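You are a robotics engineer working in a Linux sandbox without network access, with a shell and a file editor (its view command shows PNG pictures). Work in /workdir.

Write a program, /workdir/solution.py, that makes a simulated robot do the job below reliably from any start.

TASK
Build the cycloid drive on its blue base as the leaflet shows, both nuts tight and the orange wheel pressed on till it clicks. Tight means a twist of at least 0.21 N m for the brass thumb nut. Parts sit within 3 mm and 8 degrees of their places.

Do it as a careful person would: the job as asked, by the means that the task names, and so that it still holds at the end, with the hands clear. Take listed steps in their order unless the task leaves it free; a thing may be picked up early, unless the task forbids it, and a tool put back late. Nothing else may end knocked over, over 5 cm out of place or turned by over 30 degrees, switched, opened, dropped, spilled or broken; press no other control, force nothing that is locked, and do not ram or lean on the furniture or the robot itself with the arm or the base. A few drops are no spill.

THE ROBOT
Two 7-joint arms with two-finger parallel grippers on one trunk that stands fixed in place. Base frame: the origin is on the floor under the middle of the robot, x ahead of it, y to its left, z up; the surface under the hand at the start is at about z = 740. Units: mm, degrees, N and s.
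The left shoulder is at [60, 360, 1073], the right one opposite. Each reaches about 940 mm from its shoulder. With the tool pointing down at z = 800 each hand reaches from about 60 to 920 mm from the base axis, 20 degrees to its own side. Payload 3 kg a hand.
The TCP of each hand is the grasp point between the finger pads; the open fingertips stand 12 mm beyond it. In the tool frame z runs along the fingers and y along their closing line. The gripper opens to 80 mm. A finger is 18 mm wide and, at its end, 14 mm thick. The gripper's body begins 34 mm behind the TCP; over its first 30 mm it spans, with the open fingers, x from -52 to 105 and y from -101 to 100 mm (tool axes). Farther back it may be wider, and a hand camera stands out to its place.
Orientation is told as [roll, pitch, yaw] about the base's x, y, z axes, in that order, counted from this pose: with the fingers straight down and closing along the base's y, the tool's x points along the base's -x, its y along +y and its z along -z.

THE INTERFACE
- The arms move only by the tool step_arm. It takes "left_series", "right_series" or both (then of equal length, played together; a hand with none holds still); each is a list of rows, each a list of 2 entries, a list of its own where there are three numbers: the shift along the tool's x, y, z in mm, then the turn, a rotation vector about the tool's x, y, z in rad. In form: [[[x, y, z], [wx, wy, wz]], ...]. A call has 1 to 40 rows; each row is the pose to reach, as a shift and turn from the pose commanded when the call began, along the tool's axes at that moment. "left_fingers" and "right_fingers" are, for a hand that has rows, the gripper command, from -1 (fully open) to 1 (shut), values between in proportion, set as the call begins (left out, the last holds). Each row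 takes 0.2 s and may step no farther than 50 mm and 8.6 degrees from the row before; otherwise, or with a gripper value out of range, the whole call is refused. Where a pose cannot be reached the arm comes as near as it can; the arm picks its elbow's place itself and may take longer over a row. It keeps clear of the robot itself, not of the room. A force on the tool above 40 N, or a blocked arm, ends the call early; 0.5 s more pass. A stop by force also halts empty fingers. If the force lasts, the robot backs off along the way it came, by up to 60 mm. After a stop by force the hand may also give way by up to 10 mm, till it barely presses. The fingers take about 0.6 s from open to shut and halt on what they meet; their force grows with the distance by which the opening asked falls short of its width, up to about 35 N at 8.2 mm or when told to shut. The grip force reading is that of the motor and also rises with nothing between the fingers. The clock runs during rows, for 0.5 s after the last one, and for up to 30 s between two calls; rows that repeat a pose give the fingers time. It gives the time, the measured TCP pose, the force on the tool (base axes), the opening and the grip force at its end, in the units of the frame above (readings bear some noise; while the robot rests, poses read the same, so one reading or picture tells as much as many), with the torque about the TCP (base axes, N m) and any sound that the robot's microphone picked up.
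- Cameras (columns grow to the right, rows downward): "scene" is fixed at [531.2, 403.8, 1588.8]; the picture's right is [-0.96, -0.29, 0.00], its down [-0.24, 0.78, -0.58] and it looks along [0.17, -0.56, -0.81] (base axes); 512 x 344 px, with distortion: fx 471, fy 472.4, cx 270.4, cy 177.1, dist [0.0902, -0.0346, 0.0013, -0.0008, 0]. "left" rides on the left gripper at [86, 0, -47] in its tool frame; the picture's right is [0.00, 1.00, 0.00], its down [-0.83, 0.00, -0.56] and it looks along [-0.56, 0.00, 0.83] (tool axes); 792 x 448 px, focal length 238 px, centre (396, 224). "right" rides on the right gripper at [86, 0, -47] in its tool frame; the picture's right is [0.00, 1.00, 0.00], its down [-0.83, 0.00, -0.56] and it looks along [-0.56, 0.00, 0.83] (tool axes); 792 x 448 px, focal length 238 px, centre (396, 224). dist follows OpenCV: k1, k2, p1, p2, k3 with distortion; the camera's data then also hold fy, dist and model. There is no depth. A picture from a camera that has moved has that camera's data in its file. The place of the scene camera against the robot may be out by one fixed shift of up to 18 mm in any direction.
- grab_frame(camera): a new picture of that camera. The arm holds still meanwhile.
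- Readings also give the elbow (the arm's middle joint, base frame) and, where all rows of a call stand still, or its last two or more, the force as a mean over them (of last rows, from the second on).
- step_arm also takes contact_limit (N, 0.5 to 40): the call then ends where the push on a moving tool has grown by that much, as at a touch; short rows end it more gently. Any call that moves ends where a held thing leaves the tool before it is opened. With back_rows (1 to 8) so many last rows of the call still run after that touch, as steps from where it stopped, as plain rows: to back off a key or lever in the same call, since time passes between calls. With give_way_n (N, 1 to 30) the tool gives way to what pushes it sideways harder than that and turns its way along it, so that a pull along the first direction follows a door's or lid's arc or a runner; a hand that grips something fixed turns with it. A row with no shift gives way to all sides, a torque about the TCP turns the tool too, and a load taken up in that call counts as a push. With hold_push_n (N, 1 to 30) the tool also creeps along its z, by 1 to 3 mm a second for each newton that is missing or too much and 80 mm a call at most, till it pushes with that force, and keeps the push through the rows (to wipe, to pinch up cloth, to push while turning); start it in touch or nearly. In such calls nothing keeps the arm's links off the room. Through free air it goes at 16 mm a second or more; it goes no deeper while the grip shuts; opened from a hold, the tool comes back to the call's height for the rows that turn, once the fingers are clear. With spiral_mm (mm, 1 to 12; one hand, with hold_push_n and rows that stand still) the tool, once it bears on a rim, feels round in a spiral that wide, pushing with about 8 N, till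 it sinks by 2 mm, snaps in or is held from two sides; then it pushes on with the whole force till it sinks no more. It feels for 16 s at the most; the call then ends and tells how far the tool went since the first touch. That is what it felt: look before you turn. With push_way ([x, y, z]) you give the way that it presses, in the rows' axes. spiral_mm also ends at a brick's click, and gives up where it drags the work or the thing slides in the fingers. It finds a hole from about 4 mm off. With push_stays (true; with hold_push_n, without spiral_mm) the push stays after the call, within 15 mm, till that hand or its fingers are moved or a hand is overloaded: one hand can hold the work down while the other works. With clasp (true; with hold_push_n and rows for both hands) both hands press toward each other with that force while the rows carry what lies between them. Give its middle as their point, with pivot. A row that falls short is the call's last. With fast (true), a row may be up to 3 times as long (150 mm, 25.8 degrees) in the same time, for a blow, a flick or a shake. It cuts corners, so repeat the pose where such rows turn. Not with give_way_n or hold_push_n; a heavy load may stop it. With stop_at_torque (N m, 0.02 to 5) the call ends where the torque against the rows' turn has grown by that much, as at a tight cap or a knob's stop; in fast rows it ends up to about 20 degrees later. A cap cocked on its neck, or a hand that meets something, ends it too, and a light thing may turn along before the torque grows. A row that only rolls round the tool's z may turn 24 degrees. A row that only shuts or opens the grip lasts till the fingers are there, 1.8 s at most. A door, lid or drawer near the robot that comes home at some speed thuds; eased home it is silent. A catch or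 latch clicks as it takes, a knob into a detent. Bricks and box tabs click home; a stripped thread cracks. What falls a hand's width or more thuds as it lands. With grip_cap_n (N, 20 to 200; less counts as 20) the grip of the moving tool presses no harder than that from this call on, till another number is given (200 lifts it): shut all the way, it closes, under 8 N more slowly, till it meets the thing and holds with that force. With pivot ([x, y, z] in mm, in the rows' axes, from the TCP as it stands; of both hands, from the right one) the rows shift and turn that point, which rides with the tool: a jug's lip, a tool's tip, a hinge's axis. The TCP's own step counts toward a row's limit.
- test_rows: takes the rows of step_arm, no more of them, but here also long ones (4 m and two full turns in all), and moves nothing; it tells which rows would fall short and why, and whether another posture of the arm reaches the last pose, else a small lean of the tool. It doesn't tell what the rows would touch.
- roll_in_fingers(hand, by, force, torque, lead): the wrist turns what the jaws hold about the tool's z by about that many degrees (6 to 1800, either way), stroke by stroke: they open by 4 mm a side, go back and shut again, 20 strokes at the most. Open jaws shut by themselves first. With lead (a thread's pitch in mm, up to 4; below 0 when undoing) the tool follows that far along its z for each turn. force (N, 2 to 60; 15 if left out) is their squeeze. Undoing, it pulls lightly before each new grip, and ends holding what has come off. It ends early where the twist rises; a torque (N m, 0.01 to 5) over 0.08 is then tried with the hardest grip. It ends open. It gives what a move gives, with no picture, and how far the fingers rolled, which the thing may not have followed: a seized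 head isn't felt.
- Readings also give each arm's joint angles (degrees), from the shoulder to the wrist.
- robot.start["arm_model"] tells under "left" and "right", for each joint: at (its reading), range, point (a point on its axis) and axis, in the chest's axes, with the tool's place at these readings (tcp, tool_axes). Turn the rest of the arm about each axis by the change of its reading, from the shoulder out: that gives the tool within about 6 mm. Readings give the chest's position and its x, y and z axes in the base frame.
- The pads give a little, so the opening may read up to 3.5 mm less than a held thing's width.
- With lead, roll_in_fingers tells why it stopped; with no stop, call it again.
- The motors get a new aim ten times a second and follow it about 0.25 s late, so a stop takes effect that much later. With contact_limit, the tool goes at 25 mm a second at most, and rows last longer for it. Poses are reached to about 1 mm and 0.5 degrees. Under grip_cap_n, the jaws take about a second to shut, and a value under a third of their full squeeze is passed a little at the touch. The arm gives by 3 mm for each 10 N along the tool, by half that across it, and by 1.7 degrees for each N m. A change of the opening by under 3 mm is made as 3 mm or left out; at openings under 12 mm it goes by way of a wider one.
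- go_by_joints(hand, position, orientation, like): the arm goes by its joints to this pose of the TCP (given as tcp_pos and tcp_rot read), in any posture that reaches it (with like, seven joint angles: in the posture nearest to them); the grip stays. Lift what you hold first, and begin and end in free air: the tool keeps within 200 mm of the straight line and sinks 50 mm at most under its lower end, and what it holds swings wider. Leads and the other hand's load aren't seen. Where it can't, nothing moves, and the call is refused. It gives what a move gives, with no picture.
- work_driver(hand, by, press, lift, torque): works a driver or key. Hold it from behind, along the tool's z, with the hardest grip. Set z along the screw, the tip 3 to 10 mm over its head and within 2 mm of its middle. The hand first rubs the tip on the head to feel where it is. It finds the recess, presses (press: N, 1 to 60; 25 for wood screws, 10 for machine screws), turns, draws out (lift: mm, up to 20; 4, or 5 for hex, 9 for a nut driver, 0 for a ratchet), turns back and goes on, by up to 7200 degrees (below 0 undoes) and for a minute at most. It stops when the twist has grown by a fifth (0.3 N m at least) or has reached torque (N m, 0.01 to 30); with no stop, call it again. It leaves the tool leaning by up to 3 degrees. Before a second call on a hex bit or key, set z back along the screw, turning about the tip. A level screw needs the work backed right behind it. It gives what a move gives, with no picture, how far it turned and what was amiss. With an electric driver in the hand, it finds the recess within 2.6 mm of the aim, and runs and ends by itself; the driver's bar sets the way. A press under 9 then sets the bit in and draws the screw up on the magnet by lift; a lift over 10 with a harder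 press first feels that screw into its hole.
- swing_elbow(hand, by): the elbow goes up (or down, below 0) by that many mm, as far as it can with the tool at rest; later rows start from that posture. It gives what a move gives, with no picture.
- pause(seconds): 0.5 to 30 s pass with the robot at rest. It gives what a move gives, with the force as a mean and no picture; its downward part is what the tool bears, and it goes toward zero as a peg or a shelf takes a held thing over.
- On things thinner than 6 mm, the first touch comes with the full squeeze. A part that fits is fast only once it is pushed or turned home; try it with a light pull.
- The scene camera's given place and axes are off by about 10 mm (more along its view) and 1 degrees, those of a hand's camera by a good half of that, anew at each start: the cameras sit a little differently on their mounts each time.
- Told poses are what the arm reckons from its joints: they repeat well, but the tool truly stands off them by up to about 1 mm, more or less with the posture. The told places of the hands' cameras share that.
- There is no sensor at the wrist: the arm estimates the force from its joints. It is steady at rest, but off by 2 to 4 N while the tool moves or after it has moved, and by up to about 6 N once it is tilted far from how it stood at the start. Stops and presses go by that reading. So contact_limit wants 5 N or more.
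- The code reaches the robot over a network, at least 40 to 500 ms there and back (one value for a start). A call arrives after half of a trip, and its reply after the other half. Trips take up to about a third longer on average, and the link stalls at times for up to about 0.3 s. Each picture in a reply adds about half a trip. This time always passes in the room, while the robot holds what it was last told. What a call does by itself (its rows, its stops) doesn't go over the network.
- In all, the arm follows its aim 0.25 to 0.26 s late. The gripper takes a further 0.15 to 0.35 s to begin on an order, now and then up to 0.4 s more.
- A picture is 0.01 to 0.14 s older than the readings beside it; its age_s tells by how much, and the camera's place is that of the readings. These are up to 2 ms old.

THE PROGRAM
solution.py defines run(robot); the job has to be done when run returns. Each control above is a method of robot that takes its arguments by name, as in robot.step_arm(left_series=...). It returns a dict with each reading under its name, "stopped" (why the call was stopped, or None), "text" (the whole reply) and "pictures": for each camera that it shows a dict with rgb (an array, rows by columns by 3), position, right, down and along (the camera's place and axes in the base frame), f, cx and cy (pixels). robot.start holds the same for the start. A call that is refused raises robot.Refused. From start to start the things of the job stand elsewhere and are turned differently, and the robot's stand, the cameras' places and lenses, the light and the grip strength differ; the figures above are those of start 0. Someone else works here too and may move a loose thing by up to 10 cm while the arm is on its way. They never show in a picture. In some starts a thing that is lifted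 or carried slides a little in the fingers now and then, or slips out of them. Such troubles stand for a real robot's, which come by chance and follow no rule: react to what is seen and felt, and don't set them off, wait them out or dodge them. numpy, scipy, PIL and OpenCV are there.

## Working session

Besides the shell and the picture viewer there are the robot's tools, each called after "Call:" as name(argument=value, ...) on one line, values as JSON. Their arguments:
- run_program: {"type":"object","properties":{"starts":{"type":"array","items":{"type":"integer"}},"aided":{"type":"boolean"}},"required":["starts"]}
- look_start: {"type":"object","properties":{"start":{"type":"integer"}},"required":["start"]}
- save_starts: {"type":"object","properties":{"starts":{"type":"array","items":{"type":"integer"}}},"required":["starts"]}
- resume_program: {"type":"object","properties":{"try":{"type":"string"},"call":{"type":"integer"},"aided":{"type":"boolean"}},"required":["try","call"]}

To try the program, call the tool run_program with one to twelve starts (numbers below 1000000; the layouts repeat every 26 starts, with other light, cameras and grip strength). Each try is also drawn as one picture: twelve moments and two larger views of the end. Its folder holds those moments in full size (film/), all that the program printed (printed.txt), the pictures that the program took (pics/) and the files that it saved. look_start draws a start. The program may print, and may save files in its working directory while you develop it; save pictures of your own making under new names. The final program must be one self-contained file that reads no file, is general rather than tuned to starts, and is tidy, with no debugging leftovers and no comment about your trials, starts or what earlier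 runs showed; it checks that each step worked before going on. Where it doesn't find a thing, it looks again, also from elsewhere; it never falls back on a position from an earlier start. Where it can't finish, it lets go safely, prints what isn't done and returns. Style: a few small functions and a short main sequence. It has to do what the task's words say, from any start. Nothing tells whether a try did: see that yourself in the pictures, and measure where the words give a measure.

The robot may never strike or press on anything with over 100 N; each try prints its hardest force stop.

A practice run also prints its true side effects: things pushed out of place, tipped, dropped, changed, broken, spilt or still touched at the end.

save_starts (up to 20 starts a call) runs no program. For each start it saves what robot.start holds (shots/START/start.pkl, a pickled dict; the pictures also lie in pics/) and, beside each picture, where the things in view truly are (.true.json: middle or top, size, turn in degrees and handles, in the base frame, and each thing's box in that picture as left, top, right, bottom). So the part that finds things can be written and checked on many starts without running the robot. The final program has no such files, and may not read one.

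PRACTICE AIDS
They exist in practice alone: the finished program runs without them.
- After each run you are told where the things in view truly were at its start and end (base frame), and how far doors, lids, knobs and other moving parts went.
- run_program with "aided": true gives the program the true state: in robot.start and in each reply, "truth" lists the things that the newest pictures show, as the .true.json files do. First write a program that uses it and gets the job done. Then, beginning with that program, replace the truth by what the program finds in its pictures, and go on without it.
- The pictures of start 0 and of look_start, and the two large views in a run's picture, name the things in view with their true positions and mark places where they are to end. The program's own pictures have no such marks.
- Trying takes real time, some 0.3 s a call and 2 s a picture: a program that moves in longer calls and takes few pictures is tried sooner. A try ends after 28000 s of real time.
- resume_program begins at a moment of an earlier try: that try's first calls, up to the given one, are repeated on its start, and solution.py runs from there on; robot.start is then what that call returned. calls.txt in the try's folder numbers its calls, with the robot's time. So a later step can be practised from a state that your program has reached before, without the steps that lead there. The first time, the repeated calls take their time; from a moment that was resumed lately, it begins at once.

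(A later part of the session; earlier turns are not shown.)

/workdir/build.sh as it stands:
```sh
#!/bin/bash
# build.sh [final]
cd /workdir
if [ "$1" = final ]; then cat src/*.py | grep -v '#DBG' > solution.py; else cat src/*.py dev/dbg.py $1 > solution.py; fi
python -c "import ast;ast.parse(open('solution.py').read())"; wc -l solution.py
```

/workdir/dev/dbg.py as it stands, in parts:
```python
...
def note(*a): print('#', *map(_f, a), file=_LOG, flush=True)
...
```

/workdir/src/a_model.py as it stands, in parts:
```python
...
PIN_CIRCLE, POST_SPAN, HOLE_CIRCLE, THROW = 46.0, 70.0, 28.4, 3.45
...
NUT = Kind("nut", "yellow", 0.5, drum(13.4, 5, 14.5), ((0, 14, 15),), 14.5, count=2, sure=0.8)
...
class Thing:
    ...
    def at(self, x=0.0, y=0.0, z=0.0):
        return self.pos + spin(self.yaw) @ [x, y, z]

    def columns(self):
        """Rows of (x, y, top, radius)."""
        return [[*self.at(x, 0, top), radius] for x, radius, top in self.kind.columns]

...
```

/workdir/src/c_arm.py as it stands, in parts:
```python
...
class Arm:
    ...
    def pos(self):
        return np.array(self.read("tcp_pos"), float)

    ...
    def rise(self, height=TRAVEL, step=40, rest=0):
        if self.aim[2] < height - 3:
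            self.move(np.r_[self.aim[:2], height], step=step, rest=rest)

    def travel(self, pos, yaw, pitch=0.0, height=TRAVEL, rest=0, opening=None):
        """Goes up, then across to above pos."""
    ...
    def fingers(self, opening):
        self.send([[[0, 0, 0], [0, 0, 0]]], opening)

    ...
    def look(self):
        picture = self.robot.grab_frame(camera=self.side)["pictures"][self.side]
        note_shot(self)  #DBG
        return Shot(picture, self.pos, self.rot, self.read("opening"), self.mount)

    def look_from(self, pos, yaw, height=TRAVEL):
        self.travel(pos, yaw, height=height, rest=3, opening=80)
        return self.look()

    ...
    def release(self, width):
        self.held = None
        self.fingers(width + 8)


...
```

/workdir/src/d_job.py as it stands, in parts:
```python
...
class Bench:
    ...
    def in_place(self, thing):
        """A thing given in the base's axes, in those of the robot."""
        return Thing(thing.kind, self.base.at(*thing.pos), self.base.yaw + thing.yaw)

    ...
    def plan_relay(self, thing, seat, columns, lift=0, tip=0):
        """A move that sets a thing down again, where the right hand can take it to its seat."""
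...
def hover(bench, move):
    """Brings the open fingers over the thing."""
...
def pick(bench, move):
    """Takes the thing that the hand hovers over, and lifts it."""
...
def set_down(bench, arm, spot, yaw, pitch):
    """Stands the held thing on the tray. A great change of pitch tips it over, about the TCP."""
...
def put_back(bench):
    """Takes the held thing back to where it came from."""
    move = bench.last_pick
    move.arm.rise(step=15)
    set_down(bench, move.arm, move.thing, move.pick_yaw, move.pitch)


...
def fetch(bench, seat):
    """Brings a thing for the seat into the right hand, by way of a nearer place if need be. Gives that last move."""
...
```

Call:
resume_program(try="027_start110", call=286, aided=true)

```text
start 110: the program ran to its end; ended at 464 s after 8 calls; force stops 0; side effects: none; picture: runs/029_start110/film.png
truly, at the start (base frame, mm): ring roller middle [845.0, 65.0, 755.0], turned -90.0 degrees; ring roller middle [845.0, 13.0, 755.0], turned -90.0 degrees; ring roller middle [845.0, -39.0, 755.0], turned -90.0 degrees; ring roller middle [793.0, 65.0, 755.0], turned -90.0 degrees; ring roller middle [793.0, 13.0, 755.0], turned -90.0 degrees; ring roller middle [793.0, -39.0, 755.0], turned -90.0 degrees; bridge spacer middle [735.0, 65.0, 759.0], turned -90.0 degrees; bridge spacer middle [735.0, 13.0, 759.0], turned -90.0 degrees; eccentric cam middle [735.0, -39.0, 755.0], turned -90.0 degrees; cam bearing middle [635.0, 60.0, 754.0], turned 180.0 degrees; lobed disc middle [743.0, -318.0, 755.0], turned 91.0 degrees; output hub middle [708.0, -424.0, 771.0], turned 90.0 degrees; bearing bridge middle [640.0, -175.0, 760.0], turned -90.0 degrees; top bearing middle [646.0, -334.0, 751.0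], turned 97.0 degrees; brass thumb nut middle [630.0, 0.0, 753.0], turned 180.0 degrees; brass thumb nut middle [670.0, -50.0, 753.0], turned 180.0 degrees
truly, at the end (base frame, mm): ring roller middle [744.0, -175.0, 805.0], turned -66.0 degrees; ring roller middle [767.0, -215.0, 805.0], turned -56.0 degrees; ring roller middle [814.0, -215.0, 805.0], turned -178.0 degrees; ring roller middle [767.0, -135.0, 805.0], turned 69.0 degrees; ring roller middle [814.0, -135.0, 805.0], turned -14.0 degrees; ring roller middle [837.0, -175.0, 805.0], turned -131.0 degrees; bridge spacer middle [790.0, -245.0, 809.0], turned -86.0 degrees; bridge spacer middle [791.0, -105.0, 809.0], turned -8.0 degrees; eccentric cam middle [794.0, -175.0, 805.0], turned -88.0 degrees; cam bearing middle [794.0, -175.0, 804.0], turned 112.0 degrees; lobed disc middle [796.0, -174.0, 805.0], turned 125.0 degrees; output hub middle [791.0, -175.0, 823.0], turned 53.0 degrees; bearing bridge middle [790.0, -175.0, 825.0], turned -90.0 degrees; top bearing middle [791.0, -175.0, 829.0], turned 75.0 degrees; brass thumb nut middle [630.0, 0.0, 753.0], turned 180.0 degrees; brass thumb nut middle [670.0, -50.0, 753.0], turned 180.0 degrees
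Stopped: the base is not to be seen. Not done: wheel, nut.
```

```bash
cd /workdir && cat > dev/x6.py <<'E'


# ---- nut trials before the second nut
PLAYS = ['edge', 'drop', 'edge', 'drop', 'drop']
def nuts_true(tag):
    note(tag, [(x['centre'], x['tilt'], x['yaw']) for x in _N[1] or [] if 'nut' in x['name']])
_mount = mount
def mount(bench, kind, place, *a, **k):
    arm = bench.right
    rng = np.random.default_rng(int(abs(bench.base.pos[0] * 1000)))
    seat = Thing(NUT, np.array([0, POST_SPAN, 39.5]))
    for play in PLAYS if kind is NUT and place[1] > 0 else ():
        note('PLAY', play)
        try:
            move = fetch(bench, seat); arm.look(); nuts_true('HELD')
            if play == 'edge':
                put_back(bench); thing = bench.loose[-1]
                move = bench.plan_relay(thing, bench.in_place(seat), bench.columns(thing), tip=int(rng.choice([72, -72])))
                if move:
                    hover(bench, move); pick(bench, move); set_down(bench, move.arm, move.goal, move.place_yaw, move.pitch + move.tip)
                    move.arm.look()
            else:
                p = bench.tray.at(rng.uniform(-110, 40), rng.choice([-1, 1]) * rng.uniform(130, 230))
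                arm.travel(p, rng.uniform(-30, 90), rng.uniform(-30, 30)); arm.held = None; arm.fingers(45); arm.robot.pause(seconds=2); _N[0] += 1
                arm.look_from(p, 0)
            nuts_true('LIES')
        except Slipped as why: note('SLIPPED', why); arm.release(28); arm.rise()
        bench.loose = []
    return _mount(bench, kind, place, *a, **k)
E
./build.sh dev/x6.py
```

```text
1287 solution.py
```

Call:
run_program(starts=[110,112,107], aided=true)

```text
start 110: the program ran to its end; ended at 872 s after 551 calls; force stops 0; side effects: none; picture: runs/030_start110/film.png
truly, at the start (base frame, mm): ring roller middle [845.0, 65.0, 755.0], turned -90.0 degrees; ring roller middle [845.0, 13.0, 755.0], turned -90.0 degrees; ring roller middle [845.0, -39.0, 755.0], turned -90.0 degrees; ring roller middle [793.0, 65.0, 755.0], turned -90.0 degrees; ring roller middle [793.0, 13.0, 755.0], turned -90.0 degrees; ring roller middle [793.0, -39.0, 755.0], turned -90.0 degrees; bridge spacer middle [735.0, 65.0, 759.0], turned -90.0 degrees; bridge spacer middle [735.0, 13.0, 759.0], turned -90.0 degrees; eccentric cam middle [735.0, -39.0, 755.0], turned -90.0 degrees; cam bearing middle [635.0, 60.0, 754.0], turned 180.0 degrees; lobed disc middle [743.0, -318.0, 755.0], turned 91.0 degrees; output hub middle [708.0, -424.0, 771.0], turned 90.0 degrees; bearing bridge middle [640.0, -175.0, 760.0], turned -90.0 degrees; top bearing middle [646.0, -334.0, 751.0], turned 97.0 degrees; brass thumb nut middle [630.0, 0.0, 753.0], turned 180.0 degrees; brass thumb nut middle [670.0, -50.0, 753.0], turned 180.0 degrees
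truly, at the end (base frame, mm): ring roller middle [745.0, -176.0, 805.0], turned -64.0 degrees; ring roller middle [768.0, -217.0, 805.0], turned -52.0 degrees; ring roller middle [813.0, -217.0, 805.0], turned -177.0 degrees; ring roller middle [769.0, -137.0, 805.0], turned 73.0 degrees; ring roller middle [815.0, -138.0, 805.0], turned -15.0 degrees; ring roller middle [837.0, -177.0, 805.0], turned -133.0 degrees; bridge spacer middle [791.0, -247.0, 809.0], turned -90.0 degrees; bridge spacer middle [793.0, -107.0, 809.0], turned -16.0 degrees; lobed disc middle [797.0, -176.0, 805.0], turned 126.0 degrees; output hub middle [791.0, -177.0, 823.0], turned 54.0 degrees; bearing bridge middle [792.0, -177.0, 825.0], turned -91.0 degrees; top bearing middle [792.0, -177.0, 829.0], turned 76.0 degrees; brass thumb nut middle [790.0, -247.0, 837.0], turned -80.0 degrees; brass thumb nut middle [618.0, 19.0, 760.0], turned -121.0 degrees; output wheel middle [630.0, -395.0, 753.0], turned -90.0 degrees; yellow wiping cloth middle [637.0, -577.0, 758.0], its own corners [[712.0, -525.0, 745.0], [578.0, -519.0, 745.0], [574.0, -632.0, 745.0], [696.0, -636.0, 745.0]], 30% lying open
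The nut bore a twist of 0.29 N m.
Stopped: no nut is to be found where a hand can take it. Not done: wheel, nut.

start 112: the program ran to its end; ended at 786 s after 451 calls; force stops 0; side effects: none; picture: runs/030_start112/film.png
truly, at the start (base frame, mm): ring roller middle [845.0, -35.0, 755.0], turned -90.0 degrees; ring roller middle [845.0, -87.0, 755.0], turned -90.0 degrees; ring roller middle [845.0, -139.0, 755.0], turned -90.0 degrees; ring roller middle [793.0, -35.0, 755.0], turned -90.0 degrees; ring roller middle [793.0, -87.0, 755.0], turned -90.0 degrees; ring roller middle [793.0, -139.0, 755.0], turned -90.0 degrees; bridge spacer middle [735.0, -35.0, 759.0], turned -90.0 degrees; bridge spacer middle [735.0, -87.0, 759.0], turned -90.0 degrees; eccentric cam middle [735.0, -139.0, 755.0], turned -90.0 degrees; cam bearing middle [635.0, -40.0, 754.0], turned 180.0 degrees; lobed disc middle [850.0, -462.0, 755.0], turned 130.0 degrees; output hub middle [717.0, -475.0, 771.0], turned -90.0 degrees; bearing bridge middle [640.0, -275.0, 760.0], turned -90.0 degrees; top bearing middle [717.0, -397.0, 751.0], turned -117.0 degrees; brass thumb nut middle [630.0, -100.0, 753.0], turned 180.0 degrees; brass thumb nut middle [670.0, -150.0, 753.0], turned 180.0 degrees
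truly, at the end (base frame, mm): ring roller middle [745.0, -276.0, 805.0], turned -115.0 degrees; ring roller middle [767.0, -316.0, 805.0], turned -28.0 degrees; ring roller middle [768.0, -236.0, 805.0], turned -114.0 degrees; ring roller middle [814.0, -316.0, 805.0], turned -71.0 degrees; ring roller middle [814.0, -237.0, 805.0], turned -38.0 degrees; ring roller middle [837.0, -277.0, 805.0], turned -126.0 degrees; bridge spacer middle [790.0, -346.0, 809.0], turned -91.0 degrees; bridge spacer middle [792.0, -206.0, 809.0], turned -47.0 degrees; eccentric cam middle [794.0, -277.0, 805.0], turned -91.0 degrees; cam bearing middle [794.0, -277.0, 804.0], turned -113.0 degrees; lobed disc middle [797.0, -278.0, 805.0], turned 54.0 degrees; output hub middle [791.0, -276.0, 823.0], turned -91.0 degrees; bearing bridge middle [791.0, -276.0, 825.0], turned -91.0 degrees; top bearing middle [792.0, -276.0, 829.0], turned -120.0 degrees; brass thumb nut middle [790.0, -346.0, 837.0], turned -79.0 degrees; brass thumb nut middle [613.0, -140.0, 760.0], turned -88.0 degrees
The nut bore a twist of 0.30 N m.
Stopped: no nut is to be found where a hand can take it. Not done: wheel, nut.

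start 107: the program ran to its end; ended at 965 s after 610 calls; force stops 1, the hardest at 40 N; side effects: none; picture: runs/030_start107/film.png
truly, at the start (base frame, mm): ring roller middle [845.0, 65.0, 755.0], turned -90.0 degrees; ring roller middle [845.0, 13.0, 755.0], turned -90.0 degrees; ring roller middle [845.0, -39.0, 755.0], turned -90.0 degrees; ring roller middle [793.0, 65.0, 755.0], turned -90.0 degrees; ring roller middle [793.0, 13.0, 755.0], turned -90.0 degrees; ring roller middle [793.0, -39.0, 755.0], turned -90.0 degrees; bridge spacer middle [735.0, 65.0, 759.0], turned -90.0 degrees; bridge spacer middle [735.0, 13.0, 759.0], turned -90.0 degrees; eccentric cam middle [735.0, -39.0, 755.0], turned -90.0 degrees; cam bearing middle [635.0, 60.0, 754.0], turned 180.0 degrees; lobed disc middle [818.0, -376.0, 755.0], turned -75.0 degrees; output hub middle [717.0, -375.0, 771.0], turned -90.0 degrees; bearing bridge middle [640.0, -175.0, 760.0], turned -90.0 degrees; top bearing middle [761.0, -300.0, 751.0], turned 173.0 degrees; brass thumb nut middle [630.0, 0.0, 753.0], turned 180.0 degrees; brass thumb nut middle [670.0, -50.0, 753.0], turned 180.0 degrees
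truly, at the end (base frame, mm): ring roller middle [744.0, -177.0, 805.0], turned -60.0 degrees; ring roller middle [767.0, -217.0, 805.0], turned -35.0 degrees; ring roller middle [813.0, -216.0, 805.0], turned -177.0 degrees; ring roller middle [766.0, -137.0, 805.0], turned -87.0 degrees; ring roller middle [812.0, -136.0, 805.0], turned 31.0 degrees; ring roller middle [836.0, -176.0, 805.0], turned -130.0 degrees; bridge spacer middle [791.0, -247.0, 809.0], turned -146.0 degrees; bridge spacer middle [789.0, -106.0, 809.0], turned -97.0 degrees; lobed disc middle [791.0, -176.0, 805.0], turned -90.0 degrees; output hub middle [790.0, -177.0, 823.0], turned -163.0 degrees; bearing bridge middle [790.0, -176.0, 825.0], turned -90.0 degrees; top bearing middle [790.0, -177.0, 829.0], turned 146.0 degrees; brass thumb nut middle [790.0, -246.0, 837.0], turned -81.0 degrees; brass thumb nut middle [699.0, -73.0, 760.0], turned -93.0 degrees; output wheel middle [620.0, -417.0, 753.0], turned -45.0 degrees; yellow wiping cloth middle [637.0, -577.0, 758.0], its own corners [[712.0, -525.0, 745.0], [578.0, -519.0, 745.0], [574.0, -632.0, 745.0], [696.0, -636.0, 745.0]], 30% lying open
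Trying again: the cam bearing left the fingers.
The nut bore a twist of 0.47 N m.
Stopped: no nut is to be found where a hand can take it. Not done: wheel, nut.
```

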